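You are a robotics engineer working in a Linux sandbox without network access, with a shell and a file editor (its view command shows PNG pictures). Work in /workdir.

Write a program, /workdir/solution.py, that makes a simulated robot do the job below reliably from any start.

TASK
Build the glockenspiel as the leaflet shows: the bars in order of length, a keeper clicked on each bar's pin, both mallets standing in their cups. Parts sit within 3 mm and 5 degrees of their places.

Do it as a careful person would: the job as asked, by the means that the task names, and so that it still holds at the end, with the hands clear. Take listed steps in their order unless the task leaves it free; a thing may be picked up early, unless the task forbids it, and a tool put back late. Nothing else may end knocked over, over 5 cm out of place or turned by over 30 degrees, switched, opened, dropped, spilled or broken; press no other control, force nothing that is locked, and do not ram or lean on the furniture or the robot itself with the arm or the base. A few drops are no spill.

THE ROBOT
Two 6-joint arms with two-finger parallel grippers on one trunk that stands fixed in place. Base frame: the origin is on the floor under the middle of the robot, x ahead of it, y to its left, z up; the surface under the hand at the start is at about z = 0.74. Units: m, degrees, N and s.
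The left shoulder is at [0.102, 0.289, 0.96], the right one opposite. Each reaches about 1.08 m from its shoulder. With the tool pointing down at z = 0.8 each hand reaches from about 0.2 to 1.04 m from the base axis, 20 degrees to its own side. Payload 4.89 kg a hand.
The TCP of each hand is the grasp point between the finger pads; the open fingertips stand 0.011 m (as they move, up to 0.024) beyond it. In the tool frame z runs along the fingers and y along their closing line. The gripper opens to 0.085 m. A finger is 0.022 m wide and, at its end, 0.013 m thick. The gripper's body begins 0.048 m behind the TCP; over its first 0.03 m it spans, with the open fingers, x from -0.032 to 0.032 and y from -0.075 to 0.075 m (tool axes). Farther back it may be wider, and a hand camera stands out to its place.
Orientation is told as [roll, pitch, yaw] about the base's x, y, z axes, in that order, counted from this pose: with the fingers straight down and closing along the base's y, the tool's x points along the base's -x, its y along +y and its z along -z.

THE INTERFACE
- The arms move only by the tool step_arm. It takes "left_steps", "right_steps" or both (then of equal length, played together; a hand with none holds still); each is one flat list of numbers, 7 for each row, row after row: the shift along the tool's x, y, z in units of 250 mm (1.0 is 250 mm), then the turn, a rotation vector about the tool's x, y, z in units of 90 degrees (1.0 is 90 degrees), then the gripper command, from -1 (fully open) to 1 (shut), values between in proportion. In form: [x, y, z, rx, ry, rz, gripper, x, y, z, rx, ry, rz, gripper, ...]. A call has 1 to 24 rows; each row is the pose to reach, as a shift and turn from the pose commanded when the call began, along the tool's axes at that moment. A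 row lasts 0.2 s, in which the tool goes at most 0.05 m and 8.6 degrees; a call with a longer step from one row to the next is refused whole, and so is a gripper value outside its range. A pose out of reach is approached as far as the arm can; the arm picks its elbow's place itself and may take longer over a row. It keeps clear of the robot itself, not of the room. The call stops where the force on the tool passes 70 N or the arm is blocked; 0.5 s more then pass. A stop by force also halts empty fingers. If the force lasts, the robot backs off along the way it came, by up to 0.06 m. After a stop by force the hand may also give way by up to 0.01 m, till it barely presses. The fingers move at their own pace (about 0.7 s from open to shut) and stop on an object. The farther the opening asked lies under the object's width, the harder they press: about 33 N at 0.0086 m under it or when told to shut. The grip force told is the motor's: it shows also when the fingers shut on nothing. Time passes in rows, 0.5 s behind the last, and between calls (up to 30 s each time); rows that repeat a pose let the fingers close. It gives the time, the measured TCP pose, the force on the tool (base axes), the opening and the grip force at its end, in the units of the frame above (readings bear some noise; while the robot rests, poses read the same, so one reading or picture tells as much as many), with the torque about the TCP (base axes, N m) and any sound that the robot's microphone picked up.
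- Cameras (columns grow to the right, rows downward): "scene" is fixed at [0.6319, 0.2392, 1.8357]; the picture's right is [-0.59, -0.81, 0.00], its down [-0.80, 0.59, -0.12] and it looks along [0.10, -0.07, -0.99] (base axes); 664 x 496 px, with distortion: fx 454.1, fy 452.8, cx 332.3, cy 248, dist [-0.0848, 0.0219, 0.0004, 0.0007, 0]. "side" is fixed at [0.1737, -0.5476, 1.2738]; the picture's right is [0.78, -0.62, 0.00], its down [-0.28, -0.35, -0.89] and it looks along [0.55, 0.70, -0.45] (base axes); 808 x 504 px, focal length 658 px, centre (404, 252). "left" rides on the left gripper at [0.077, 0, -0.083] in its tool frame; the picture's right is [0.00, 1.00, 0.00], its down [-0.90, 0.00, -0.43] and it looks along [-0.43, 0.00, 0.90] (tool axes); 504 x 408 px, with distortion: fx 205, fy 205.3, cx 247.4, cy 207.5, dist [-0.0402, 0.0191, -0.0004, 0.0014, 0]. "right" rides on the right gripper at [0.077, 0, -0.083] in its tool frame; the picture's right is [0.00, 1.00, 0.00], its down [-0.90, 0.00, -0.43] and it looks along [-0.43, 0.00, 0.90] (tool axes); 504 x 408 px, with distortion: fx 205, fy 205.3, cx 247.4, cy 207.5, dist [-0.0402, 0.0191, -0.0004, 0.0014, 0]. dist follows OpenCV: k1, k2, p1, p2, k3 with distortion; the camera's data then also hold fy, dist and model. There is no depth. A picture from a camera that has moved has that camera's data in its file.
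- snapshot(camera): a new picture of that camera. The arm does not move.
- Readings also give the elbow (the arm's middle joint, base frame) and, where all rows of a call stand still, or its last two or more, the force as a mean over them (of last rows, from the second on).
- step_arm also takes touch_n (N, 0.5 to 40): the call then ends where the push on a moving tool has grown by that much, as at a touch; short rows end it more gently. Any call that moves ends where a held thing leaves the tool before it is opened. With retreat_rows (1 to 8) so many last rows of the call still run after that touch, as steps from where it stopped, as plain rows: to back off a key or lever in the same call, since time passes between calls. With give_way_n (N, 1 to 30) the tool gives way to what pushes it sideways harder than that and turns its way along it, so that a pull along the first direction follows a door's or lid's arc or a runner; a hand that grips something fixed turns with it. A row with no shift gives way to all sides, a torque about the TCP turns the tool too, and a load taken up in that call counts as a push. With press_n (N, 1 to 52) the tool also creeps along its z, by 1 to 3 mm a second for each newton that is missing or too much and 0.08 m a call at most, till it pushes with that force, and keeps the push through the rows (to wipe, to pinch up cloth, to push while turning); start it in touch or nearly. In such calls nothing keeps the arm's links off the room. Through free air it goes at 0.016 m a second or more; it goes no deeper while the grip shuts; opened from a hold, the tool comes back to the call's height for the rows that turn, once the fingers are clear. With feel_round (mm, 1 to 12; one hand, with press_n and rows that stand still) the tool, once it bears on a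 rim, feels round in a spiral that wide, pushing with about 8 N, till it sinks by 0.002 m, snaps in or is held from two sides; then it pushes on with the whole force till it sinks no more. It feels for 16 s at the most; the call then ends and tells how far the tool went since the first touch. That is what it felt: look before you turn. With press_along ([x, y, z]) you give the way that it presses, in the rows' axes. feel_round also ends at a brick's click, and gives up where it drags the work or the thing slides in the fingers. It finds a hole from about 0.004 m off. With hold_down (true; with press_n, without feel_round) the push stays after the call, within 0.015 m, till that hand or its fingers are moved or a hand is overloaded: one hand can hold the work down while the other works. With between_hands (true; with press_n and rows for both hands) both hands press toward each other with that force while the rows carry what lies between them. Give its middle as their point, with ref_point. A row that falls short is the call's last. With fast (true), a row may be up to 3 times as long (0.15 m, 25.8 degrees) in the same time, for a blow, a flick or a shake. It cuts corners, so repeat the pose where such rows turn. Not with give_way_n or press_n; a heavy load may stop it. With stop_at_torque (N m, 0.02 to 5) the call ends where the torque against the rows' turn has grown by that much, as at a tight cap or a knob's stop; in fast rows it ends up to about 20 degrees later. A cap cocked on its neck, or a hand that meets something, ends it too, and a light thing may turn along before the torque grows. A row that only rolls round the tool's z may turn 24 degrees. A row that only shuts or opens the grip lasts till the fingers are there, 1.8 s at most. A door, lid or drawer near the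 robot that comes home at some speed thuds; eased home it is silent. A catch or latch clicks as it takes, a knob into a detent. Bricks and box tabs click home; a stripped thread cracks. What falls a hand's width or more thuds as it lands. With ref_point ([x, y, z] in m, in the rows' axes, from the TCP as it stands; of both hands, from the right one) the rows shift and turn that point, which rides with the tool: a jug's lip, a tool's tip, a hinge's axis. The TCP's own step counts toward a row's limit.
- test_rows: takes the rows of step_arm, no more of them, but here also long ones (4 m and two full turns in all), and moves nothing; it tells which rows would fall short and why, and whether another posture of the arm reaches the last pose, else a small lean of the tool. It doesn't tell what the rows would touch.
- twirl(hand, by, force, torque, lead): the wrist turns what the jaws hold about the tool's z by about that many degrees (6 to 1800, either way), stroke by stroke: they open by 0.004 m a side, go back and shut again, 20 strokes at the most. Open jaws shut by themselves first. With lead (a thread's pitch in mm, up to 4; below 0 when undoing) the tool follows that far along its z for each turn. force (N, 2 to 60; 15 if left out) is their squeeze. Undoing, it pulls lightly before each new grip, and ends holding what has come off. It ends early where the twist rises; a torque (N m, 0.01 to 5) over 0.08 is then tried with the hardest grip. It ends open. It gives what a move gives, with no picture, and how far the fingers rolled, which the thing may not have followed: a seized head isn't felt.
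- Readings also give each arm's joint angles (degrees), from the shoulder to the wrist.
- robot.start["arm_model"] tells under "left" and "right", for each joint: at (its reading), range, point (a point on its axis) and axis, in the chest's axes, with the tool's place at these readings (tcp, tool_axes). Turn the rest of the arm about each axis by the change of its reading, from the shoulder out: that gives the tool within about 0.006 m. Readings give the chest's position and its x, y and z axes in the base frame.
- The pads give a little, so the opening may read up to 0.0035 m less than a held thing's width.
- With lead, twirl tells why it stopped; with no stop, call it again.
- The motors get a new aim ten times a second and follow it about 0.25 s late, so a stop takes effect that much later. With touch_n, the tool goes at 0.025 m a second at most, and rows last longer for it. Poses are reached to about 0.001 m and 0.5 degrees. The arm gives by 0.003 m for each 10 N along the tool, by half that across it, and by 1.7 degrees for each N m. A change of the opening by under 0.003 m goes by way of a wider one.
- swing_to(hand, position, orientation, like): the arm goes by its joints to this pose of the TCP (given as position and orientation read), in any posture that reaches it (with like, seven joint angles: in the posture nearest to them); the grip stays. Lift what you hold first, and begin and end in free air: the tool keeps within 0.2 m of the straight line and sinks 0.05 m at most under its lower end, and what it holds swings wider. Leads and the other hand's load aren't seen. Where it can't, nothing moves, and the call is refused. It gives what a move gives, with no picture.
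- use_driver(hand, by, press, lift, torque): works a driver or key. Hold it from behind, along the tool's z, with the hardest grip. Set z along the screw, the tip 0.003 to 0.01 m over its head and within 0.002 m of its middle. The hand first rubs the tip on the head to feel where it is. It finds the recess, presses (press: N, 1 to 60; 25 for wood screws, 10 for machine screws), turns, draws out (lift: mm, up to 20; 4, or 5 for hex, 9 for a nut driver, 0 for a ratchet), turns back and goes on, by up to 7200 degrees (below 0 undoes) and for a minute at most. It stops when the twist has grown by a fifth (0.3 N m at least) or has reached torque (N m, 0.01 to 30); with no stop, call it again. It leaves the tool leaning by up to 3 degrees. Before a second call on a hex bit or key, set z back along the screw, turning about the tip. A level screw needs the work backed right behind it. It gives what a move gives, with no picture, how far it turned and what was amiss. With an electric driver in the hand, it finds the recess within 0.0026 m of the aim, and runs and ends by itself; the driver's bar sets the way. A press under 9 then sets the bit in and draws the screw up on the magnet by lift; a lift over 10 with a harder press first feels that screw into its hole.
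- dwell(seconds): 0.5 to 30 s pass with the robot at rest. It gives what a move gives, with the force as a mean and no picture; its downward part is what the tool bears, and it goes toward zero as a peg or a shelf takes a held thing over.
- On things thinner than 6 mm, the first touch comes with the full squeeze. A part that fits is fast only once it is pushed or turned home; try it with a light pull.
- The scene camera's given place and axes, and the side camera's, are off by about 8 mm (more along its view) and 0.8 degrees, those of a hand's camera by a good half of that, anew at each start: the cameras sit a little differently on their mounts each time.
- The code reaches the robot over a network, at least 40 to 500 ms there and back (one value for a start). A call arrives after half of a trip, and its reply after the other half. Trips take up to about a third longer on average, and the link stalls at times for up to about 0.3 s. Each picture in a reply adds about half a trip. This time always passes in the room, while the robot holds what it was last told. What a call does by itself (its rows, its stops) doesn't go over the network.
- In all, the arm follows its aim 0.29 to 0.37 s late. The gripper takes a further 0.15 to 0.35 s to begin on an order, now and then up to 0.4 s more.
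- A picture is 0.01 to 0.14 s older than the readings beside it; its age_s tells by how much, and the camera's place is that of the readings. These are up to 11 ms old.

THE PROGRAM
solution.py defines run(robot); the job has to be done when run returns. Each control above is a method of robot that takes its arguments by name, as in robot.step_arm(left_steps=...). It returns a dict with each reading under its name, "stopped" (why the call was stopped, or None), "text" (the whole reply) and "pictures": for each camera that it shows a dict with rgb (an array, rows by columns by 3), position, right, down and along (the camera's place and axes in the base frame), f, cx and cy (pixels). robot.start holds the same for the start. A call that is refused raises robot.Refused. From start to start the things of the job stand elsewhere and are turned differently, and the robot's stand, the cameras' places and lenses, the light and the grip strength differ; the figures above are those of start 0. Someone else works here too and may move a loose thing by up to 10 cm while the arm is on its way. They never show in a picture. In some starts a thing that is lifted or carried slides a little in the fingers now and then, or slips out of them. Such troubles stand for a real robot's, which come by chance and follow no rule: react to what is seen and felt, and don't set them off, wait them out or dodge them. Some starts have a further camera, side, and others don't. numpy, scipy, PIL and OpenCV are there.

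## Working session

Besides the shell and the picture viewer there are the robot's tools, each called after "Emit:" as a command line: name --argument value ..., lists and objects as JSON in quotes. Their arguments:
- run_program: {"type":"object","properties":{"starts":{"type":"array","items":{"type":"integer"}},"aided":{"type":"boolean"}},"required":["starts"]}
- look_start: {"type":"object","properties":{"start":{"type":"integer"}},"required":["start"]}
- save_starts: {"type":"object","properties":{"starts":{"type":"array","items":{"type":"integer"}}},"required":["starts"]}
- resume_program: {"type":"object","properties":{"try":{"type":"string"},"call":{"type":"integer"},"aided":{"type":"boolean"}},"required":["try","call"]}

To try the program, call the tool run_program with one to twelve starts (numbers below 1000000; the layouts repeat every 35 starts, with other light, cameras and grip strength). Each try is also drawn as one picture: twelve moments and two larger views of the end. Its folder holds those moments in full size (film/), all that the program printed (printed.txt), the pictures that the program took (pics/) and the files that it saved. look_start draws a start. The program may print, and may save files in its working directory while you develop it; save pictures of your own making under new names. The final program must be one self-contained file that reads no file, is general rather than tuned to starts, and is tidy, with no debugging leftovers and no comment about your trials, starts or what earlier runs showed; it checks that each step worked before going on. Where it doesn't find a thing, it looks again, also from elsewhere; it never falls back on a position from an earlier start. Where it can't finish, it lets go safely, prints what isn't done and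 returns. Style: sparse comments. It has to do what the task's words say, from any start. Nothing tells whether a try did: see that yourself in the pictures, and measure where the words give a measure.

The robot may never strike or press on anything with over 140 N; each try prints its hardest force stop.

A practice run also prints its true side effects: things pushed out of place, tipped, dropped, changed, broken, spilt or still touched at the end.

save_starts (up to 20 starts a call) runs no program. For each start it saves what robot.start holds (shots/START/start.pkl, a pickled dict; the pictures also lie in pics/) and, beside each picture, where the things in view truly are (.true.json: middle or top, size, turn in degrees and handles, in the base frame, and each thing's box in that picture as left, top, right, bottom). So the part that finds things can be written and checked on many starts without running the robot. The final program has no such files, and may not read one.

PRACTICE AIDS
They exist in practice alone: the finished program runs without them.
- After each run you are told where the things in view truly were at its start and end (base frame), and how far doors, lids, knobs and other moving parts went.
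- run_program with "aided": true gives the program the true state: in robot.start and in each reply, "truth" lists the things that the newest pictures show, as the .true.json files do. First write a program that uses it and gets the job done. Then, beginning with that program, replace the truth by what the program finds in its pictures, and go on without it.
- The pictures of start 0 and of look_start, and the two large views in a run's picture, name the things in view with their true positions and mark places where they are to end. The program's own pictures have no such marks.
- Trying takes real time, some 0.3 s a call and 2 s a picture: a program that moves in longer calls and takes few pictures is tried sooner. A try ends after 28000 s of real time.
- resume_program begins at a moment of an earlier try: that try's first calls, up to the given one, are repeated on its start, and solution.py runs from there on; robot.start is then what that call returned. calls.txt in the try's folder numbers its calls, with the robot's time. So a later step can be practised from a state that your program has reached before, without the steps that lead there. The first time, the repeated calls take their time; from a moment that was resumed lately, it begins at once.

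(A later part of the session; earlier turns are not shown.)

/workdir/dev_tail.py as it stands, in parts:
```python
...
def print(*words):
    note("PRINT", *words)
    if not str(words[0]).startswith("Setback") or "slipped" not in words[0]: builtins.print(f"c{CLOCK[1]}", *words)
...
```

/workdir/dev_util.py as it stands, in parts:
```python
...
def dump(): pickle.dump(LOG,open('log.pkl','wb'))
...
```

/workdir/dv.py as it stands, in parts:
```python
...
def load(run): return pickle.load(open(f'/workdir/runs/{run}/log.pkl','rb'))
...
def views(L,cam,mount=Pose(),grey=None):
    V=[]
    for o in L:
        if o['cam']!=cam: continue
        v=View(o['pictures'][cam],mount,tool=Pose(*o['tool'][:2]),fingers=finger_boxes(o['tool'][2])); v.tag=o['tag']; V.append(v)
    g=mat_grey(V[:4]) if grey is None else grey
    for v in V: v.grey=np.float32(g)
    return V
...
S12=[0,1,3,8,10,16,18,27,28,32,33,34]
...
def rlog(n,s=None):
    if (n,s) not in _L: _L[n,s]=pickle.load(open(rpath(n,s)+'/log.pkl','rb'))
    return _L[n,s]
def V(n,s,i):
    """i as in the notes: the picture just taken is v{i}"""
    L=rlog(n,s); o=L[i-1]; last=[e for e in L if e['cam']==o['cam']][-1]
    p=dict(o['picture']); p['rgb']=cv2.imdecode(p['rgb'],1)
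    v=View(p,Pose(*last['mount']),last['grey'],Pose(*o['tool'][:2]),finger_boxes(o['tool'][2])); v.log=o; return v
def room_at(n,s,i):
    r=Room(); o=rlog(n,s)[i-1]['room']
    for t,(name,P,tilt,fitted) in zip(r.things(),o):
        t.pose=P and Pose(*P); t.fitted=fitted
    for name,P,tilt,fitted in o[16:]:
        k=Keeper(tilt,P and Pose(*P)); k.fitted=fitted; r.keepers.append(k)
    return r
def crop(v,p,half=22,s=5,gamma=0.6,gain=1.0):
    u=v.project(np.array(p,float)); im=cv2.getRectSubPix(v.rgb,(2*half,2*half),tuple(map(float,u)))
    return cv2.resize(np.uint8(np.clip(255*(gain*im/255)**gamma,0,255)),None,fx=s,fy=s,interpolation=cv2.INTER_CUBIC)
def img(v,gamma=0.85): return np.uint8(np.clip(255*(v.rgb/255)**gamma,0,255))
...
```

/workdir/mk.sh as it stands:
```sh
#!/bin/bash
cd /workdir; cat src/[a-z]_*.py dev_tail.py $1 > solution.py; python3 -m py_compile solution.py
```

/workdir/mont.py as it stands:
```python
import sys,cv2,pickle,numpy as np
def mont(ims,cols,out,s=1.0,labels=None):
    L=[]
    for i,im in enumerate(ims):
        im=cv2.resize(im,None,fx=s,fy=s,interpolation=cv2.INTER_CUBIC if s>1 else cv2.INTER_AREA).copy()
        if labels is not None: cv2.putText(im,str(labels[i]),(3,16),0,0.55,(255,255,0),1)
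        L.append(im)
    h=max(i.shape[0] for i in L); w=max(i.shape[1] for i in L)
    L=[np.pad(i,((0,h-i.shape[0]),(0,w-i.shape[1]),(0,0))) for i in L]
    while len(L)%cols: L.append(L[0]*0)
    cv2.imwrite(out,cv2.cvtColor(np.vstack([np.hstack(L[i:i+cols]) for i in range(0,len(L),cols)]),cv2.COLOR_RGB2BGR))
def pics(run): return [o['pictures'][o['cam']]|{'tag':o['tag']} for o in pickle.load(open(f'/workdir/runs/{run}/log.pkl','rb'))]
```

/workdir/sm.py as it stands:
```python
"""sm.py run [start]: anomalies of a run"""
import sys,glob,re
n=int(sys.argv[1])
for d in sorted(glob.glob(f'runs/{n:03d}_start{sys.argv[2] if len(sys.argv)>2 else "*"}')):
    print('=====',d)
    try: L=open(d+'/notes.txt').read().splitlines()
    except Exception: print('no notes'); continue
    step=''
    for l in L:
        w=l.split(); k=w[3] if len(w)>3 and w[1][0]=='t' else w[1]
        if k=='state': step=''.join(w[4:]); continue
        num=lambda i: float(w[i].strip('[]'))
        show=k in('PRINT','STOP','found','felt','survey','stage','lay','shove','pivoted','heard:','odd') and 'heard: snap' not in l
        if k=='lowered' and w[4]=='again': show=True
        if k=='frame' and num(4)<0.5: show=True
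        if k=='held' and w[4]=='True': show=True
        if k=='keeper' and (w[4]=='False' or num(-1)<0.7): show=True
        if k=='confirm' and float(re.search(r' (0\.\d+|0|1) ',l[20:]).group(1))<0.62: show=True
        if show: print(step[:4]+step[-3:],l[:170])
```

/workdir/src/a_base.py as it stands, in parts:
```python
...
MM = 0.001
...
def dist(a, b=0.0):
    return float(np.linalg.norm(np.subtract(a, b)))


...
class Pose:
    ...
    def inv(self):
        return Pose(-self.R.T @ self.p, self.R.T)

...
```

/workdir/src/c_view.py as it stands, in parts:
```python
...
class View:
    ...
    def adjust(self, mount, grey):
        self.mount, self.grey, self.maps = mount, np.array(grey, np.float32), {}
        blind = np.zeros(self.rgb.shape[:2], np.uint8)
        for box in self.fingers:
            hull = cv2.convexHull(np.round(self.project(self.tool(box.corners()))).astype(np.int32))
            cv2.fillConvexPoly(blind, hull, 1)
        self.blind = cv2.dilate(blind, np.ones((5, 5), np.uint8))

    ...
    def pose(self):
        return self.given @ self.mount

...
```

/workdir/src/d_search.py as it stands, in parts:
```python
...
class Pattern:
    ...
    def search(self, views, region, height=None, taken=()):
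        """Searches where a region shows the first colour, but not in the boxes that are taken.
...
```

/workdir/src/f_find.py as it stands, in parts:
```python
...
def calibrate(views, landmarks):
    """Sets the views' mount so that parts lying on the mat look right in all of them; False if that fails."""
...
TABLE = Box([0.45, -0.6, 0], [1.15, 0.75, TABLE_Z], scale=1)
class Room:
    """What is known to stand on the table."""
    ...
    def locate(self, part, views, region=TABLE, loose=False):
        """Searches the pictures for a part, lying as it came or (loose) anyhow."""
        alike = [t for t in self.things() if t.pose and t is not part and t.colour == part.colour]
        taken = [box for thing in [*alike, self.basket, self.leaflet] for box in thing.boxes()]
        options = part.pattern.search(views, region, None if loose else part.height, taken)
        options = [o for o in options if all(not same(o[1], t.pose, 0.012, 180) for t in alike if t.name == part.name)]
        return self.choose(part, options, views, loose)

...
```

View /workdir/my/a.png

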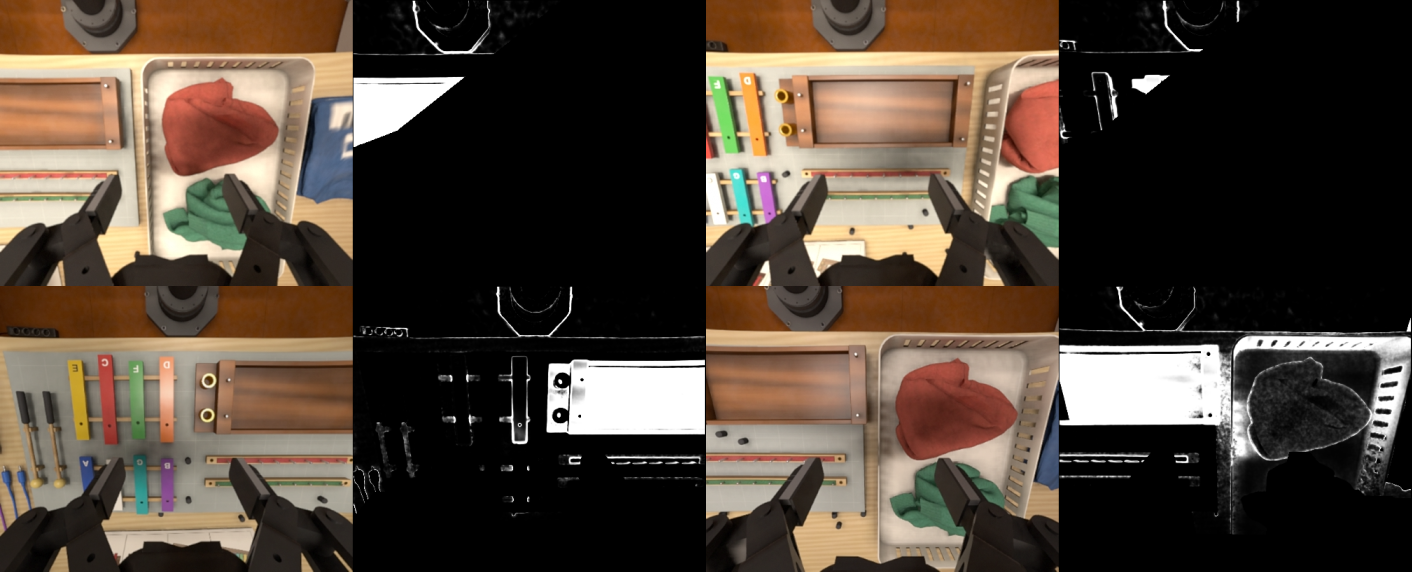

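```bash
cd /workdir && cat > t7.py <<'E'
from dv import *
import multiprocessing as mp
M=pickle.load(open('my/M12.pkl','rb'))
def job(s):
    L=load(f'011_start{s}'); r=Room(); out=[]; wide=[]; res={}
    for cam in ('right','left'):
        vs=views(L,cam); own=vs[:4]
        bars=[(b,b.pose) for b in r.bars if b.pose]
        for bar in [] if bars else r.bars:
            o=[o for v in own for o in bar.pattern.search([v],TABLE,bar.height)[:1]]; sc,p=max(o,key=lambda o:o[0]); bars+=[(bar,p)]*int(sc>0.6)
        mid=np.median([p.p for _,p in bars],axis=0)
        ok=calibrate(vs,[b for b in bars if dist(b[1].p,mid)<0.2]); m=vs[0].mount
        for v in vs: v.adjust(m,v.grey)
        wide+=own
        for b in r.bars:
            if not b.pose: r.locate(b,wide)
        old=Pose(*M[s,cam][:2]); res[s,cam]=(m.p,m.R,vs[0].grey)
        out.append(f"{cam} {ok} n{len(vs)} {calibrate.info[0]} {calibrate.info[1]:.2f} {m} d {dist(m.p,old.p)/MM:.1f}")
    return s,out,res
N={}
for s,o,res in mp.Pool(2).imap(job,S12): print(s,*o,flush=True); N.update(res)
pickle.dump(N,open('my/M12.pkl','wb'))
E
OMP_NUM_THREADS=1 timeout 570 python3 t7.py
```

```text
0 right True n7 47 0.17 <[ 0.   2.1 -4.5] [-0.4  0.1 -0.1]> d 0.2 left False n7 14 0.12 <[ 1.6 -1.9 -4.4] [ 0.2  0.9 -0.5]> d 3.5
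1 right True n7 44 0.13 <[ 0.2 -2.3  7. ] [ 0.3 -0.3 -0.3]> d 0.0 left False n7 8 0.12 <[ 1.3 -1.  -4.5] [-0.1  0.5  0.3]> d 4.1
3 right True n7 45 0.14 <[ 2.7 -1.2 -5. ] [-0.  -0.   0.3]> d 0.1 left False n7 16 0.10 <[-1.6  2.6 -7.8] [ 0.3 -0.   0.2]> d 1.6
8 right True n7 50 0.13 <[ 0.   1.8 -4.8] [-0.4 -0.2  0.1]> d 0.1 left False n7 13 0.12 <[ 3.7  0.1 -3.7] [-0.3  0.5 -0.6]> d 3.7
10 right True n7 44 0.13 <[-3.5  0.9  3.1] [0.  0.2 0. ]> d 0.0 left False n7 8 0.13 <[-3.8 -0.4 -8.8] [0.4 1.4 0.3]> d 56.9
16 right True n7 44 0.16 <[-0.7 -3.5 -5.5] [ 0.2  0.3 -0.3]> d 0.2 left False n7 7 0.08 <[-5.1  5.   6.3] [ 0.3 -0.1  0.3]> d 1.9
18 right True n7 45 0.13 <[-0.1  1.6 -1.1] [ 0.3  0.2 -0.1]> d 0.1 left False n7 10 0.09 <[-1.3  0.9  8.4] [-0.4  0.8 -0.5]> d 2.5
27 right True n7 47 0.14 <[ 2.5 -1.5  1.5] [0.2 0.2 0.3]> d 0.1 left False n7 14 0.11 <[ -2.7   7.6 -14.5] [ 0.2  0.1 -0.3]> d 3.4
28 right True n7 45 0.15 <[-5.7 -1.7 -4.4] [ 0.6 -0.1  0.3]> d 0.1 left False n7 10 0.08 <[ 2.1 -0.1  0.3] [ 0.2  0.3 -0. ]> d 1.6
32 right True n7 44 0.14 <[-1.6  0.1 -0.9] [-0.3 -0.4  0.1]> d 0.1 left False n7 8 0.08 <[  3.2  -1.8 -12.1] [-0.5  0.4  0.2]> d 3.3
33 right True n7 46 0.12 <[-1.5 -4.   2.8] [ 0.4 -0.5  0.3]> d 0.1 left False n7 16 0.11 <[ 1.1 -2.  -1.9] [-0.2 -0.   0. ]> d 2.3
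34 right True n7 46 0.13 <[ 4.3 -1.4  3. ] [ 0.3  0.6 -0.2]> d 0.1 left False n7 17 0.11 <[ 3.8 -3.8  2.5] [-0.5 -0.1  0. ]> d 2.3
```

```bash
cd /workdir && OMP_NUM_THREADS=1 timeout 570 python3 t5.py; ./mk.sh
```

```text
multiprocessing.pool.RemoteTraceback: 
"""
Traceback (most recent call last):
  File "/workdir/t5.py", line 16, in job
    e=dist(p.pose(p.middle),T(p.middle))/MM if ok else -1
                            ~^^^^^^^^^^
TypeError: 'NoneType' object is not callable
"""

The above exception was the direct cause of the following exception:

Traceback (most recent call last):
  File "/workdir/t5.py", line 21, in <module>
    for l in mp.Pool(2).imap(job,S12): print(l,flush=True)
             ~~~~~~~~~~~~~~~^^^^^^^^^
TypeError: 'NoneType' object is not callable
```

Emit:
run_program --starts '[32,27,34,8]' --aided true

```text
start 32: the program ran to its end; ended at 1045 s after 454 calls; force stops 0; side effects: none; picture: runs/021_start32/film.png
truly, at the start (base frame, m): glockenspiel frame middle [0.655, 0.171, 0.772], turned -90.0 degrees; red felt rail middle [0.78, 0.175, 0.767], turned -90.0 degrees; green felt rail middle [0.833, 0.175, 0.762], turned -90.0 degrees; red note bar middle [0.66, -0.179, 0.764], turned -90.0 degrees; orange note bar middle [0.66, -0.065, 0.764], turned -90.0 degrees; yellow note bar middle [0.66, -0.236, 0.764], turned -90.0 degrees; green note bar middle [0.66, -0.122, 0.764], turned -90.0 degrees; teal note bar middle [0.838, -0.122, 0.764], turned -90.0 degrees; blue note bar middle [0.838, -0.236, 0.764], turned -90.0 degrees; purple note bar middle [0.838, -0.065, 0.764], turned -90.0 degrees; white note bar middle [0.838, -0.179, 0.764], turned -90.0 degrees; mallet middle [0.741, -0.297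, 0.767], turned -90.0 degrees; mallet middle [0.741, -0.347, 0.767], turned -90.0 degrees; bar keeper middle [0.927, 0.234, 0.746], turned -78.0 degrees; bar keeper middle [0.744, 0.283, 0.758], turned 136.0 degrees; bar keeper middle [0.936, -0.013, 0.746], turned 91.0 degrees
truly, at the end (base frame, m): glockenspiel frame middle [0.655, 0.171, 0.772], turned -90.0 degrees; red felt rail middle [0.695, 0.189, 0.797], turned -93.0 degrees; green felt rail middle [0.615, 0.19, 0.792], turned -86.0 degrees; red note bar middle [0.654, 0.305, 0.799], turned -90.0 degrees; orange note bar middle [0.655, 0.272, 0.799], turned -90.0 degrees; yellow note bar middle [0.654, 0.239, 0.799], turned -90.0 degrees; green note bar middle [0.655, 0.206, 0.799], turned -90.0 degrees; teal note bar middle [0.654, 0.173, 0.799], turned -90.0 degrees; blue note bar middle [0.655, 0.141, 0.799], turned -90.0 degrees; purple note bar middle [0.655, 0.107, 0.799], turned -90.0 degrees; white note bar middle [0.655, 0.075, 0.799], turned -91.0 degrees; mallet middle [0.685, 0.009, 0.862], turned -65.0 degrees; mallet middle [0.623, 0.013, 0.862], turned -64.0 degrees; bar keeper middle [0.698, 0.239, 0.81], turned -35.0 degrees; bar keeper middle [0.699, 0.272, 0.81], turned -136.0 degrees; bar keeper middle [0.694, 0.173, 0.81], turned -164.0 degrees
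c454 The glockenspiel is built.

start 27: the program ran to its end; ended at 1030 s after 454 calls; force stops 0; side effects: none; picture: runs/021_start27/film.png
truly, at the start (base frame, m): glockenspiel frame middle [0.655, 0.271, 0.772], turned -90.0 degrees; red felt rail middle [0.78, 0.275, 0.767], turned -90.0 degrees; green felt rail middle [0.833, 0.275, 0.762], turned -90.0 degrees; red note bar middle [0.66, -0.079, 0.764], turned -90.0 degrees; orange note bar middle [0.66, 0.035, 0.764], turned -90.0 degrees; yellow note bar middle [0.66, -0.136, 0.764], turned -90.0 degrees; green note bar middle [0.66, -0.022, 0.764], turned -90.0 degrees; teal note bar middle [0.838, -0.022, 0.764], turned -90.0 degrees; blue note bar middle [0.838, -0.136, 0.764], turned -90.0 degrees; purple note bar middle [0.838, 0.035, 0.764], turned -90.0 degrees; white note bar middle [0.838, -0.079, 0.764], turned -90.0 degrees; mallet middle [0.741, -0.197, 0.767], turned -90.0 degrees; mallet middle [0.741, -0.247, 0.767], turned -90.0 degrees; bar keeper middle [0.959, 0.344, 0.748], turned -95.0 degrees; bar keeper middle [0.748, 0.273, 0.758], turned -167.0 degrees; bar keeper middle [0.752, 0.445, 0.758], turned 84.0 degrees
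truly, at the end (base frame, m): glockenspiel frame middle [0.655, 0.271, 0.772], turned -90.0 degrees; red felt rail middle [0.695, 0.289, 0.797], turned -93.0 degrees; green felt rail middle [0.614, 0.29, 0.792], turned -87.0 degrees; red note bar middle [0.656, 0.405, 0.799], turned -90.0 degrees; orange note bar middle [0.654, 0.373, 0.799], turned -91.0 degrees; yellow note bar middle [0.655, 0.339, 0.799], turned -91.0 degrees; green note bar middle [0.655, 0.307, 0.799], turned -91.0 degrees; teal note bar middle [0.655, 0.274, 0.799], turned -91.0 degrees; blue note bar middle [0.655, 0.24, 0.799], turned -91.0 degrees; purple note bar middle [0.654, 0.208, 0.799], turned -92.0 degrees; white note bar middle [0.655, 0.175, 0.799], turned -90.0 degrees; mallet middle [0.685, 0.109, 0.862], turned -63.0 degrees; mallet middle [0.625, 0.108, 0.862], turned -40.0 degrees; bar keeper middle [0.692, 0.24, 0.81], turned 78.0 degrees; bar keeper middle [0.7, 0.372, 0.81], turned -77.0 degrees; bar keeper middle [0.69, 0.207, 0.81], turned 144.0 degrees
c442 Setback: the mallet is not to be seen.
c454 The glockenspiel is built.

start 34: the program ran to its end; ended at 980 s after 435 calls; force stops 0; side effects: none; picture: runs/021_start34/film.png
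truly, at the start (base frame, m): glockenspiel frame middle [0.705, 0.371, 0.772], turned -90.0 degrees; red felt rail middle [0.83, 0.375, 0.767], turned -90.0 degrees; green felt rail middle [0.883, 0.375, 0.762], turned -90.0 degrees; red note bar middle [0.71, 0.021, 0.764], turned -90.0 degrees; orange note bar middle [0.71, 0.135, 0.764], turned -90.0 degrees; yellow note bar middle [0.71, -0.036, 0.764], turned -90.0 degrees; green note bar middle [0.71, 0.078, 0.764], turned -90.0 degrees; teal note bar middle [0.888, 0.078, 0.764], turned -90.0 degrees; blue note bar middle [0.888, -0.036, 0.764], turned -90.0 degrees; purple note bar middle [0.888, 0.135, 0.764], turned -90.0 degrees; white note bar middle [0.888, 0.021, 0.764], turned -90.0 degrees; mallet middle [0.791, -0.097, 0.767], turned -90.0 degrees; mallet middle [0.791, -0.147, 0.767], turned -90.0 degrees; bar keeper middle [0.796, 0.333, 0.758], turned -101.0 degrees; bar keeper middle [1.047, 0.474, 0.746], turned 121.0 degrees; bar keeper middle [0.938, 0.213, 0.758], turned 80.0 degrees
truly, at the end (base frame, m): glockenspiel frame middle [0.705, 0.371, 0.772], turned -90.0 degrees; red felt rail middle [0.745, 0.389, 0.797], turned -94.0 degrees; green felt rail middle [0.665, 0.39, 0.792], turned -87.0 degrees; red note bar middle [0.705, 0.505, 0.799], turned -91.0 degrees; orange note bar middle [0.706, 0.472, 0.799], turned -90.0 degrees; yellow note bar middle [0.706, 0.439, 0.799], turned -90.0 degrees; green note bar middle [0.706, 0.406, 0.799], turned -91.0 degrees; teal note bar middle [0.706, 0.373, 0.799], turned -90.0 degrees; blue note bar middle [0.705, 0.341, 0.799], turned -91.0 degrees; purple note bar middle [0.705, 0.307, 0.799], turned -90.0 degrees; white note bar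 middle [0.706, 0.275, 0.799], turned -90.0 degrees; mallet middle [0.735, 0.209, 0.862], turned -90.0 degrees; mallet middle [0.676, 0.209, 0.862], turned -38.0 degrees; bar keeper middle [0.749, 0.439, 0.81], turned -12.0 degrees; bar keeper middle [0.738, 0.274, 0.81], turned -149.0 degrees; bar keeper middle [0.753, 0.505, 0.81], turned 169.0 degrees
c50 Setback: the green rail is not where it was.
c62 Setback: no hand gets at the green rail.
c68 Setback: no hand gets at the green rail.
c74 Setback: no hand gets at the green rail.
c435 The glockenspiel is built.

start 8: the program ran to its end; ended at 2469 s after 1157 calls; force stops 0; side effects: none; picture: runs/021_start8/film.png
truly, at the start (base frame, m): glockenspiel frame middle [0.705, 0.271, 0.772], turned -90.0 degrees; red felt rail middle [0.812, 0.262, 0.767], turned -84.0 degrees; green felt rail middle [0.883, 0.275, 0.762], turned -90.0 degrees; red note bar middle [0.71, -0.079, 0.764], turned -90.0 degrees; orange note bar middle [0.71, 0.035, 0.764], turned -90.0 degrees; yellow note bar middle [0.71, -0.136, 0.764], turned -90.0 degrees; green note bar middle [0.71, -0.022, 0.764], turned -90.0 degrees; teal note bar middle [0.888, -0.022, 0.764], turned -90.0 degrees; blue note bar middle [0.888, -0.136, 0.764], turned -90.0 degrees; purple note bar middle [0.888, 0.035, 0.764], turned -90.0 degrees; white note bar middle [0.888, -0.079, 0.764], turned -90.0 degrees; mallet middle [0.791, -0.197, 0.767], turned -90.0 degrees; mallet middle [0.791, -0.247, 0.767], turned -90.0 degrees; bar keeper middle [0.98, 0.419, 0.746], turned 98.0 degrees; bar keeper middle [0.976, 0.061, 0.746], turned 129.0 degrees; bar keeper middle [1.038, 0.429, 0.746], turned -29.0 degrees
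truly, at the end (base frame, m): glockenspiel frame middle [0.705, 0.271, 0.772], turned -90.0 degrees; red felt rail middle [0.745, 0.289, 0.797], turned -94.0 degrees; green felt rail middle [0.665, 0.29, 0.792], turned -87.0 degrees; red note bar middle [0.706, 0.404, 0.799], turned -90.0 degrees; orange note bar middle [0.706, 0.372, 0.799], turned -90.0 degrees; yellow note bar middle [0.705, 0.339, 0.799], turned -91.0 degrees; green note bar middle [0.705, 0.305, 0.799], turned -90.0 degrees; teal note bar middle [0.704, 0.274, 0.799], turned -91.0 degrees; blue note bar middle [0.704, 0.241, 0.799], turned -91.0 degrees; purple note bar middle [0.705, 0.206, 0.799], turned -90.0 degrees; white note bar middle [0.704, 0.174, 0.799], turned -91.0 degrees; mallet middle [0.735, 0.108, 0.862], turned -39.0 degrees; mallet middle [0.674, 0.109, 0.862], turned -65.0 degrees; bar keeper middle [0.746, 0.305, 0.81], turned 173.0 degrees; bar keeper middle [0.835, 0.478, 0.746], turned -91.0 degrees; bar keeper middle [0.748, 0.338, 0.81], turned -142.0 degrees
c266 Setback: no hand gets at a keeper.
c318 Setback: no hand gets at a keeper.
c363 Setback: no hand gets at a keeper.
c458 Setback: no hand gets at a keeper.
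c466 Setback: no hand gets at a keeper.
c598 Setback: no loose keeper is to be seen.
c705 Setback: no hand gets at a keeper.
c715 Setback: no hand gets at a keeper.
c805 Setback: no hand gets at a keeper.
c815 Setback: no hand gets at a keeper.
c824 Setback: no hand gets at a keeper.
c921 Setback: no hand gets at a keeper.
c968 Setback: no hand gets at a keeper.
c1116 Setback: no loose keeper is to be seen.
c1157 Not done: click a keeper on the white bar.
```

```bash
cd /workdir; python3 sm.py 21 | cut -c1-175
```

```text
===== runs/021_start27
 c34 t83 v16 survey [[basket 1.29]] 8
lay_[0] c77 t187 v26 held True [[0.4464 0.3838 53 [-0.07 -0.06  0.05] [ 0.   -0.    0.06]] [0.9123 0.6917 54 [0.03 0.19 2.3 ] [-0.01  0.04  0.03]]]
clic[5] c267 t586 v72 stage left 39.88 <[954.6 343.7 768.3] [-14.4 -10.    0. ]v> <[800.2 123.5 780.5] [-0. 20.  0.]v>
clic[5] c281 t622 v75 stage left 16.69 <[787.1 124.2 780.3] [  0.6 -10.   -0. ]v> <[847.  141.6 775.1] [90. 61. -0.]v>
stan[0] c358 t805 v92 lowered again 0.0259 [1.7 2.1 0.9]
stan[0] c359 t810 v92 felt 0.0005964 [ 1.24  0.72 -0.4 ] stopped in row 2 (right hand): it sank and bears again, or is held from two sides; the commanded pose is now the measu
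inspt[] c382 t861 v97 confirm mallet 0.5279 236 [ 1.74 -0.65  0.2 ] [-1.72  0.19  0.03]
stan[0] c386 t871 v99 confirm mallet 0.5387 184 [1.35 0.62 0.63] [-0.19  0.61 -0.  ]
stan[0] c442 t1002 v124 PRINT Setback: the mallet is not to be seen.
inspt[] c454 t1030 v129 PRINT The glockenspiel is built.
===== runs/021_start32
 c34 t83 v16 survey [[basket 1.08]] 8
lay_[6] c158 STOP stopped in row 14 (right hand): the held thing left the tool; the commanded pose is now th
lay_[6] c158 t332 v43 PRINT Setback: the purple bar slipped out.
lay_[6] c171 t362 v49 found purple bar 0 <[744.2  25.8 780.5] [ 4.3 19.2 12.8]> 0.9481 [0.8395 nan 0 nan]
clic[1] c235 t507 v65 felt [ 1.41 -0.35 -1.66] stopped in row 2 (left hand): it sank and bears again, or is held from two sides; the commanded pose is now the measured one
clic[2] c241 t520 v67 stage left 66.78 <[933.8 234.2 766.8] [-12.1   0.    0. ]v> <[800.9 115.8 779.3] [-0.  0.  0.]v>
clic[2] c255 t550 v70 stage left 18.74 <[798.7 115.7 780.3] [-178.9  -10.     0. ]v> <[847.9 133.8 775.1] [90. 61.  0.]v>
clic[6] c338 t746 v89 keeper True <[834.5 377.6 746. ] [0. 0. 0.]> [[0.53 180 0] [0.51 90 -130] [0.46 90 51] [0.41 90 -38]] 0.6354
clic[6] c338 t746 v89 stage left 70.39 <[834.5 380.7 768.3] [ 90. -10.   0.]v> <[800.9 115.8 780.7] [-0.  0.  0.]v>
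clic[6] c353 t783 v92 stage left 43.98 <[789.1 116.8 778.8] [0. 0. 0.]v> <[847.9 132.  775.1] [90. 61. -0.]v>
clic[6] c368 t848 v95 stage left 16.66 <[842.7 112.7 780.3] [ 89.9 -10.    0. ]v> <[811.9 133.8 775.1] [90. 61.  0.]v>
inspt[] c454 t1045 v113 PRINT The glockenspiel is built.
===== runs/021_start34
 c34 t87 v16 survey [[basket 1.18]] 8
moun[1] c50 t135 v20 PRINT Setback: the green rail is not where it was.
moun[1] c62 t161 v26 found green rail 0 <[834.6 423.8 756. ] [87.6 -0.1 38.6]> 0.6733 
moun[1] c62 t161 v26 PRINT Setback: no hand gets at the green rail.
moun[1] c68 t173 v29 found green rail 0 <[851.6 421.8 754.5] [ 87.4   1.2 -54.6]> 0.6001 
moun[1] c68 t173 v29 PRINT Setback: no hand gets at the green rail.
moun[1] c74 t187 v32 found green rail 0 <[834.5 423.1 755. ] [87.7 -0.4 40.5]> 0.6219 
moun[1] c74 t187 v32 PRINT Setback: no hand gets at the green rail.
moun[1] c105 t256 v46 found green rail 1 <[841.2 423.4 752. ] [87.6  0.   0. ]> 0.9286 
clic[5] c340 t756 v101 felt [ 2.53  0.19 -2.03] stopped in row 2 (left hand): it sank and bears again, or is held from two sides; the commanded pose is now the measured one
stan[0] c380 t847 v111 lay out mallet left 7.736 <[795.  -98.5 789.9] [-0.1  0.   0. ]v> <[807.5 103.3 784.4] [-90.   0.   0.]v> 1
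stan[0] c396 t884 v115 found mallet 0 <[806.7 209.  759.1] [-89.8  -1.4   0.7]> 0.9227 
inspt[] c435 t980 v122 PRINT The glockenspiel is built.
===== runs/021_start8
 c35 t80 v16 survey [[basket 1.36]] 8
lay_[1] c91 STOP stopped in row 9 (left hand): the held thing left the tool; the commanded pose is now the 
lay_[1] c91 t194 v28 PRINT Setback: the orange bar slipped out.
lay_[1] c103 t218 v34 found orange bar 0 <[710.9  63.5 764.4] [ -7.2  -2.2 -16.4]> 0.9091 [0.8025 nan 0 nan]
clic[1] c243 t469 v65 felt [ 0.09  0.95 -1.51] stopped in row 2 (left hand): it sank and bears again, or is held from two sides; the commanded pose is now the measured one
clic[3] c266 t520 v71 keeper True <[833.1 473.2 749.4] [-127.6    0.     0. ]> [[0.41 90 -128] [0.4 90 0] [0.36 90 51] [0.34 90 -38]] 0.5084
clic[3] c266 t520 v71 PRINT Setback: no hand gets at a keeper.
clic[4] c293 STOP stopped in row 16 (left hand): the held thing left the tool; the commanded pose is now the
clic[4] c293 t581 v78 PRINT Setback: the keeper slipped out.
clic[4] c297 t589 v80 keeper False <[824.1 304.4 758. ] [65.3  4.4  1. ]> [[0.02 90 -179] [0.02 90 0] [0.02 90 -135] [0.01 90 -90]] 0.01983
clic[4] c312 t619 v84 felt [-0.32  0.6  -1.22] stopped in row 2 (left hand): it sank and bears again, or is held from two sides; the commanded pose is now the measured one
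clic[5] c318 t630 v86 keeper True <[771.9 352.6 760.9] [0. 0. 0.]> [[0.4 0 0] [0.39 90 4] [0.35 90 92] [0.32 90 -87]] 0.5035
clic[5] c318 t630 v86 PRINT Setback: no hand gets at a keeper.
clic[6] c353 t725 v94 felt [-0.38  0.77 -1.25] stopped in row 2 (left hand): it sank and bears again, or is held from two sides; the commanded pose is now the measured one
clic[7] c359 t737 v96 keeper False <[771.9 352.6 760.9] [0. 0. 0.]> [[0 0 0] [0 180 0] [0 90 0] [0 90 45]] 0
clic[7] c363 t748 v98 keeper True <[835.1 475.  746.5] [-128.2    0.     0. ]> [[0.49 90 -128] [0.47 0 0] [0.46 90 52] [0.46 90 -41]] 0.603
clic[7] c363 t748 v98 PRINT Setback: no hand gets at a keeper.
clic[7] c403 t824 v116 keeper False <[759.9 188.1 763.6] [0. 0. 0.]> [[0.22 90 134] [0.16 135 135] [0.15 90 -136] [0.14 90 -5]] 0.2166
clic[7] c407 t834 v118 keeper False <[656.1 158.8 763.6] [0. 0. 0.]> [[0.05 45 0] [0.01 180 0] [0 90 -135] [0 90 -90]] 0.1713
clic[7] c411 t842 v120 keeper False <[652.  188.8 763.6] [0. 0. 0.]> [[0.2 90 -91] [0.16 90 -177] [0.13 45 -1] [0.12 90 2]] 0.2175
clic[7] c415 t851 v122 keeper False <[652.4 235.6 763.6] [0. 0. 0.]> [[0.1 90 0] [0.06 90 179] [0.06 90 -93] [0.03 135 -90]] 0.09531
clic[7] c419 t862 v124 keeper False <[775.3 434.4 770.4] [0. 0. 0.]> [[0.3 90 -90] [0.26 90 178] [0.22 90 -4] [0.21 90 90]] 0.4094
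clic[7] c424 t875 v126 keeper False <[ 773.1 -192.9  758. ] [0. 0. 0.]> [[0.19 90 180] [0.18 90 -1] [0.15 90 91] [0.14 90 -89]] 0.2037
clic[7] c428 t884 v128 keeper False <[ 847.1 -201.   758. ] [0. 0. 0.]> [[0.23 90 87] [0.22 90 -93] [0.21 90 -131] [0.17 90 139]] 0.2429
clic[7] c432 t893 v130 keeper False <[ 859.7 -202.   758. ] [0. 0. 0.]> [[0.14 0 0] [0.12 90 49] [0.12 90 135] [0.12 90 -43]] 0.1819
clic[7] c454 t937 v140 keeper False <[758.7 121.6 776.7] [0. 0. 0.]> [[0.32 90 -179] [0.32 90 1] [0.18 0 0] [0.16 90 88]] 0.3793
clic[7] c458 t946 v142 keeper True <[756.5 189.9 778.5] [-89.2   0.    0. ]> [[0.49 90 -89] [0.45 90 90] [0.42 90 -179] [0.34 90 1]] 0.5
clic[7] c458 t946 v142 PRINT Setback: no hand gets at a keeper.
clic[7] c462 t958 v144 keeper False <[749.9 118.9 779.6] [0. 0. 0.]> [[0.25 90 -1] [0.25 90 178] [0.18 90 125] [0.18 90 -133]] 0.3045
clic[7] c466 t965 v146 keeper True <[761.5 224.1 781.4] [-175.3    0.     0. ]> [[0.41 90 -175] [0.36 90 94] [0.31 90 -86] [0.29 45 -4]] 0.5089
clic[7] c466 t965 v146 PRINT Setback: no hand gets at a keeper.
clic[7] c470 t978 v148 keeper False <[687.8 146.2 792.1] [0. 0. 0.]> [[0.22 90 94] [0.2 90 1] [0.19 90 -179] [0.15 45 -98]] 0.2786
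clic[7] c475 t992 v150 keeper False <[ 770.3 -200.7  758. ] [0. 0. 0.]> [[0 0 0] [0 180 0] [0 90 0] [0 90 45]] 0
clic[7] c479 t1000 v152 keeper False <[ 853.8 -202.7  758. ] [0. 0. 0.]> [[0.27 90 -47] [0.25 90 132] [0.2 90 -169] [0.17 90 42]] 0.2856
clic[7] c484 t1015 v154 keeper False <[756.5 189.9 778.5] [-89.2   0.    0. ]> [[0.29 45 -91] [0.29 90 -174] [0.27 90 6] [0.27 135 -133]] 0.4229
clic[7] c524 t1090 v172 keeper False <[759.6 187.8 763.6] [0. 0. 0.]> [[0.26 90 132] [0.14 90 45] [0.11 90 -135] [0.09 90 -179]] 0.242
clic[7] c528 t1100 v174 keeper False <[655.9 159.1 763.6] [0. 0. 0.]> [[0.26 90 -177] [0.25 90 -92] [0.23 90 36] [0.23 90 -134]] 0.2914
clic[7] c532 t1108 v176 keeper False <[651.7 189.  763.6] [0. 0. 0.]> [[0.33 90 -91] [0.26 90 179] [0.16 90 1] [0.1 45 -134]] 0.3926
clic[7] c536 t1118 v178 keeper False <[775.3 433.9 770.8] [0. 0. 0.]> [[0.2 90 178] [0.14 0 0] [0.14 90 52] [0.12 90 1]] 0.2504
clic[7] c541 t1131 v180 keeper False <[ 774.4 -201.2  758. ] [0. 0. 0.]> [[0.16 90 -50] [0.15 180 0] [0.14 90 5] [0.13 90 -89]] 0.1996
clic[7] c545 t1140 v182 keeper False <[ 847.1 -200.8  758. ] [0. 0. 0.]> [[0.23 90 -142] [0.2 90 37] [0.18 90 86] [0.17 135 -137]] 0.2912
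clic[7] c567 t1184 v192 keeper False <[755.7 124.2 777.1] [0. 0. 0.]> [[0.2 90 -178] [0.16 0 0] [0.16 90 -100] [0.15 90 4]] 0.2457
clic[7] c571 t1192 v194 keeper False <[763.  227.3 778.3] [0. 0. 0.]> [[0.41 90 89] [0.4 90 -173] [0.4 90 -92] [0.37 135 131]] 0.4328
clic[7] c575 t1202 v196 keeper False <[691.3 119.1 781.5] [0. 0. 0.]> [[0.34 90 -1] [0.3 90 179] [0.19 90 91] [0.18 90 -86]] 0.3671
clic[7] c580 t1216 v198 keeper False <[ 769.8 -200.7  758. ] [0. 0. 0.]> [[0 0 0] [0 180 0] [0 90 0] [0 90 45]] 0
clic[7] c598 t1254 v206 PRINT Setback: no loose keeper is to be seen.
clic[7] c602 t1264 v208 keeper False <[654.8 177.1 763.6] [0. 0. 0.]> [[0.25 90 -180] [0.22 90 91] [0.22 90 -39] [0.21 90 0]] 0.3388
clic[7] c607 t1279 v210 keeper False <[ 858.6 -201.9  758. ] [0. 0. 0.]> [[0.11 90 42] [0.1 90 -3] [0.1 0 0] [0.1 90 153]] 0.1341
clic[7] c646 t1350 v228 keeper False <[760.6 188.  763.6] [0. 0. 0.]> [[0.12 90 -176] [0.03 45 -47] [0.03 90 90] [0.01 90 -45]] 0.1413
clic[7] c650 t1359 v230 keeper False <[681.7 122.4 766.6] [0. 0. 0.]> [[0.28 90 44] [0.27 90 -175] [0.21 45 -2] [0.2 135 -135]] 0.3179
clic[7] c654 t1368 v232 keeper False <[656.  158.6 763.6] [0. 0. 0.]> [[0.14 45 -88] [0.13 135 87] [0.1 135 -92] [0.04 45 2]] 0.3759
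clic[7] c658 t1376 v234 keeper False <[651.5 189.1 763.6] [0. 0. 0.]> [[0.21 90 179] [0.18 90 3] [0.15 90 -89] [0.11 90 93]] 0.278
clic[7] c663 t1391 v236 keeper False <[652.5 235.4 763.6] [0. 0. 0.]> [[0.45 90 -175] [0.35 90 -88] [0.33 90 4] [0.3 135 -1]] 0.4904
clic[7] c667 t1403 v238 keeper False <[775.4 433.8 770. ] [0. 0. 0.]> [[0.2 90 -90] [0.19 90 91] [0.18 90 -45] [0.18 90 -134]] 0.2522
clic[7] c672 t1417 v240 keeper False <[ 847.9 -200.7  758. ] [0. 0. 0.]> [[0.28 90 -140] [0.23 90 -55] [0.21 90 90] [0.2 90 -91]] 0.3081
clic[7] c676 t1426 v242 keeper False <[ 860.3 -202.1  758. ] [0. 0. 0.]> [[0.11 90 177] [0.11 90 -92] [0.1 90 -135] [0.08 90 46]] 0.1483
clic[7] c697 t1467 v252 keeper False <[753.6 121.7 774.9] [0. 0. 0.]> [[0.18 90 -179] [0.18 90 1] [0.17 90 -88] [0.16 90 37]] 0.2132
clic[7] c701 t1476 v254 keeper False <[739.7 121.3 766.6] [0. 0. 0.]> [[0.17 90 135] [0.11 180 0] [0.08 90 173] [0 90 0]] 0.1707
clic[7] c705 t1484 v256 PRINT Setback: no hand gets at a keeper.
clic[7] c710 t1500 v258 keeper False <[ 770.8 -201.1  758. ] [0. 0. 0.]> [[0 0 0] [0 180 0] [0 90 0] [0 90 45]] 0
clic[7] c715 t1512 v260 keeper True <[762.7 225.2 779.8] [177.1   0.    0. ]> [[0.43 90 177] [0.36 90 94] [0.36 90 -83] [0.35 180 0]] 0.506
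clic[7] c715 t1512 v260 PRINT Setback: no hand gets at a keeper.
clic[7] c755 t1588 v278 keeper False <[759.8 187.7 763.6] [0. 0. 0.]> [[0 180 0] [0 90 0] [0 90 45] [0 90 90]] 0
clic[7] c759 t1596 v280 keeper False <[762.7 194.2 777.9] [0. 0. 0.]> [[0.29 90 -178] [0.27 135 135] [0.26 90 -2] [0.26 135 -180]] 0.3461
clic[7] c763 t1605 v282 keeper False <[656.2 158.8 763.6] [0. 0. 0.]> [[0.31 135 177] [0.28 90 -90] [0.25 90 -1] [0.23 90 85]] 0.4782
clic[7] c767 t1614 v284 keeper False <[652.2 188.6 763.6] [0. 0. 0.]> [[0.28 90 -179] [0.23 90 -90] [0.22 90 1] [0.19 90 90]] 0.263
clic[7] c771 t1623 v286 keeper False <[783.2 390.  758. ] [0. 0. 0.]> [[0.29 45 45] [0.25 90 49] [0.23 45 -43] [0.23 135 -133]] 0.456
clic[7] c776 t1638 v288 keeper False <[ 860.1 -201.8  758. ] [0. 0. 0.]> [[0.29 90 -175] [0.17 90 -134] [0.16 90 12] [0.12 90 46]] 0.3378
clic[7] c797 t1679 v298 keeper False <[758.5 121.7 776.4] [0. 0. 0.]> [[0.29 0 0] [0.28 90 -47] [0.27 90 2] [0.26 90 -179]] 0.3162
clic[7] c801 t1688 v300 keeper False <[749.9 118.9 779.6] [0. 0. 0.]> [[0.33 90 -1] [0.32 90 180] [0.29 90 -90] [0.29 90 90]] 0.3485
clic[7] c805 t1697 v302 keeper True <[762.2 225.2 780.3] [177.6   0.    0. ]> [[0.44 90 178] [0.42 90 93] [0.41 90 -88] [0.33 45 131]] 0.5266
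clic[7] c805 t1697 v302 PRINT Setback: no hand gets at a keeper.
clic[7] c809 t1710 v304 keeper False <[770.4 417.9 785. ] [0. 0. 0.]> [[0.28 90 -88] [0.24 90 92] [0.24 90 -56] [0.24 135 44]] 0.3575
clic[7] c815 t1727 v306 keeper True <[ 852.5 -193.7  758.5] [-179.5    0.     0. ]> [[0.42 90 -180] [0.39 90 -4] [0.38 0 0] [0.34 90 94]] 0.5014
clic[7] c815 t1727 v306 PRINT Setback: no hand gets at a keeper.
clic[7] c819 t1738 v308 keeper False <[ 770.1 -200.8  758. ] [0. 0. 0.]> [[0 0 0] [0 180 0] [0 90 0] [0 90 45]] 0
clic[7] c824 t1752 v310 keeper True <[758.1 221.4 786.6] [-178.    0.    0.]> [[0.48 90 -178] [0.44 90 3] [0.38 90 96] [0.36 90 -87]] 0.5376
clic[7] c824 t1752 v310 PRINT Setback: no hand gets at a keeper.
clic[7] c864 t1828 v328 keeper False <[759.6 187.7 763.6] [0. 0. 0.]> [[0.24 90 179] [0.21 90 92] [0.15 90 3] [0.1 90 43]] 0.244
clic[7] c868 t1838 v330 keeper False <[655.5 159.  763.6] [0. 0. 0.]> [[0.31 90 -95] [0.3 90 178] [0.25 0 0] [0.25 180 0]] 0.3446
clic[7] c872 t1847 v332 keeper False <[651.5 188.7 763.6] [0. 0. 0.]> [[0.26 180 0] [0.21 90 -180] [0.18 90 -1] [0.16 90 -90]] 0.3474
clic[7] c877 t1861 v334 keeper False <[653.4 235.6 763.6] [0. 0. 0.]> [[0.1 90 -178] [0.06 90 -48] [0.06 0 0] [0.04 180 0]] 0.1111
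clic[7] c881 t1873 v336 keeper False <[775.3 433.9 770.8] [0. 0. 0.]> [[0.29 90 90] [0.29 90 -90] [0.23 90 -180] [0.22 90 -8]] 0.342
clic[7] c886 t1887 v338 keeper False <[ 860.3 -202.1  758. ] [0. 0. 0.]> [[0.13 90 178] [0.13 90 -91] [0.1 90 -2] [0.1 90 139]] 0.1493
clic[7] c907 t1928 v348 keeper False <[758.5 121.6 776.7] [0. 0. 0.]> [[0.33 0 0] [0.32 90 3] [0.32 45 43] [0.31 90 137]] 0.3876
clic[7] c911 t1937 v350 keeper False <[750.  120.3 782. ] [0. 0. 0.]> [[0.23 90 98] [0.22 90 -5] [0.18 90 -53] [0.18 90 -83]] 0.2911
clic[7] c915 t1946 v352 keeper False <[691.4 119.8 782.2] [0. 0. 0.]> [[0.37 90 -1] [0.34 90 179] [0.19 90 -89] [0.19 90 92]] 0.3743
clic[7] c921 t1964 v354 keeper True <[ 852.8 -193.1  761.3] [-1.3  0.   0. ]> [[0.54 90 -1] [0.51 90 177] [0.45 90 -91] [0.4 90 92]] 0.5891
clic[7] c921 t1964 v354 PRINT Setback: no hand gets at a keeper.
clic[7] c925 t1975 v356 keeper False <[ 769.6 -201.6  758. ] [0. 0. 0.]> [[0.13 90 -91] [0.12 90 -132] [0.12 90 40] [0.11 90 -37]] 0.1511
clic[7] c964 t2044 v374 keeper False <[760.  188.2 763.6] [0. 0. 0.]> [[0 0 0] [0 180 0] [0 90 0] [0 90 45]] 0
clic[7] c968 t2052 v376 keeper True <[762.4 194.4 779.2] [179.1   0.    0. ]> [[0.48 90 179] [0.36 180 0] [0.36 90 92] [0.33 90 -38]] 0.6455
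clic[7] c968 t2052 v376 PRINT Setback: no hand gets at a keeper.
clic[7] c972 t2064 v378 keeper False <[677.5 125.9 793.8] [0. 0. 0.]> [[0.24 90 1] [0.22 90 177] [0.21 90 92] [0.2 0 0]] 0.294
clic[7] c976 t2072 v380 keeper False <[656.  158.7 763.6] [0. 0. 0.]> [[0.33 90 94] [0.26 45 134] [0.25 90 -89] [0.24 90 175]] 0.4778
clic[7] c980 t2081 v382 keeper False <[652.2 189.  763.6] [0. 0. 0.]> [[0.31 90 -91] [0.27 90 178] [0.21 90 92] [0.19 45 2]] 0.3988
clic[7] c984 t2091 v384 keeper False <[775.3 434.4 770.5] [0. 0. 0.]> [[0.25 90 91] [0.25 90 -89] [0.2 90 -5] [0.18 90 -179]] 0.2875
clic[7] c989 t2105 v386 keeper False <[ 860.1 -201.8  758. ] [0. 0. 0.]> [[0.1 90 -41] [0.1 90 140] [0.09 90 -134] [0.06 90 92]] 0.151
clic[7] c994 t2118 v388 keeper False <[762.4 194.4 779.2] [179.1   0.    0. ]> [[0.26 90 90] [0.24 90 -91] [0.22 135 136] [0.21 90 177]] 0.3019
clic[7] c1034 t2193 v406 keeper False <[760.3 188.3 763.6] [0. 0. 0.]> [[0.25 90 0] [0.12 90 -93] [0.08 90 -139] [0.06 90 41]] 0.25
clic[7] c1039 t2208 v408 keeper False <[693.7 187.9 763.6] [0. 0. 0.]> [[0.2 90 6] [0.18 90 179] [0.18 90 -43] [0.16 90 -140]] 0.228
clic[7] c1043 t2218 v410 keeper False <[656.2 159.1 763.6] [0. 0. 0.]> [[0.26 90 -86] [0.22 90 99] [0.19 90 0] [0.16 90 -178]] 0.3776
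clic[7] c1047 t2227 v412 keeper False <[652.3 188.7 763.6] [0. 0. 0.]> [[0.3 90 178] [0.17 135 -176] [0.15 90 -88] [0.11 90 -2]] 0.3003
clic[7] c1051 t2236 v414 keeper False <[652.  235.7 763.6] [0. 0. 0.]> [[0.25 90 -179] [0.13 90 -1] [0.07 90 134] [0.07 90 -138]] 0.2539
clic[7] c1055 t2246 v416 keeper False <[775.3 434.2 770.4] [0. 0. 0.]> [[0.27 90 89] [0.23 90 -92] [0.21 90 -6] [0.15 0 0]] 0.3275
clic[7] c1060 t2260 v418 keeper False <[ 860.  -201.7  758. ] [0. 0. 0.]> [[0.13 90 -87] [0.1 90 -47] [0.1 90 -141] [0.1 90 44]] 0.1535
clic[7] c1081 t2301 v428 keeper False <[757.1 121.7 776.5] [0. 0. 0.]> [[0.31 90 -175] [0.31 90 -91] [0.31 90 4] [0.31 90 137]] 0.3781
clic[7] c1085 t2309 v430 keeper False <[749.9 121.  783.2] [0. 0. 0.]> [[0.28 90 -47] [0.27 90 1] [0.27 90 133] [0.25 0 0]] 0.3267
clic[7] c1089 t2318 v432 keeper False <[687.8 146.7 793.4] [0. 0. 0.]> [[0.39 90 180] [0.36 90 1] [0.29 90 93] [0.27 90 -86]] 0.4507
clic[7] c1094 t2332 v434 keeper False <[782.3 414.  758. ] [0. 0. 0.]> [[0.22 90 -95] [0.21 90 134] [0.19 90 46] [0.19 90 -134]] 0.2996
clic[7] c1099 t2346 v436 keeper False <[ 854.1 -202.9  758. ] [0. 0. 0.]> [[0.17 90 36] [0.16 90 -48] [0.16 0 0] [0.16 90 93]] 0.2113
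clic[7] c1116 t2381 v444 PRINT Setback: no loose keeper is to be seen.
stan[1] c1147 t2448 v450 lowered again 0.001823 [ 0.7 -1.1  2.7]
inspt[] c1157 t2469 v453 PRINT Not done: click a keeper on the white bar.
```

```bash
cd /workdir && cat > t.py <<'E'
from dv import *
np.set_printoptions(precision=2)
print([t for i in (70,97,98) for t in rlog(21,8)[i-1]['truth'] if 'keeper' in t['name'] and t['centre'][1]>0.47])
ims=[]
for s,I,p in ((8,(70,71,97,98),[0.835,0.478,0.746]),(32,(88,89),[0.8345,0.3776,0.746])):
  for i in I:
    v=V(21,s,i); r=room_at(21,s,i); ims.append(np.hstack([cv2.resize(img(v),(445,360)),crop(v,p,30,6,0.6)])); print(v.tool,v.pose.p-p)
  print(r.mat.pose,r.basket.pose,r.mat.pose.inv()(p),r.basket.pose.inv()(p))
mont(ims,2,'my/a.png')
E
python3 t.py
```

```text
[{'name': 'bar keeper', 'centre': [0.835, 0.478, 0.746], 'size': [0.013, 0.013, 0.012], 'yaw': -91.0, 'tilt': 0, 'foot_top_z': [0.74, 0.752]}, {'name': 'bar keeper', 'centre': [0.835, 0.478, 0.746], 'size': [0.013, 0.013, 0.012], 'yaw': -91.0, 'tilt': 0, 'foot_top_z': [0.74, 0.752]}, {'name': 'bar keeper', 'centre': [0.835, 0.478, 0.746], 'size': [0.013, 0.013, 0.012], 'yaw': -91.0, 'tilt': 0, 'foot_top_z': [0.74, 0.752]}]
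<[826.8 464.9 826.6] [ 49.9 -30.1   0. ]> [-0.08 -0.09  0.12]
<[856.4 455.5 796.5] [-49.8  -9.7   0.1]> [-0.03  0.05  0.12]
<[850.9 452.3 801.9] [-50.2 -10.1   0.2]> [-0.04  0.05  0.13]
<[824.4 461.  829.8] [ 50.2 -30.1  -0.1]> [-0.08 -0.1   0.12]
<[791.6  94.8 752. ] [-0.  0.  0.]> <[850.2 645.4 740. ] [-0.  0.  0.]> [ 0.04  0.38 -0.01] [-0.02 -0.17  0.01]
<[824.6 369.  827. ] [ 50.3 -30.   -0.4]> [-0.09 -0.1   0.12]
<[852.9 360.8 796.3] [-49.9 -10.1  -0.2]> [-0.04  0.06  0.13]
<[739.9  -4.2 752. ] [-0.  0.  0.]> <[784.5 549.4 740. ] [-0.  0.  0.]> [ 0.09  0.38 -0.01] [ 0.05 -0.17  0.01]
```

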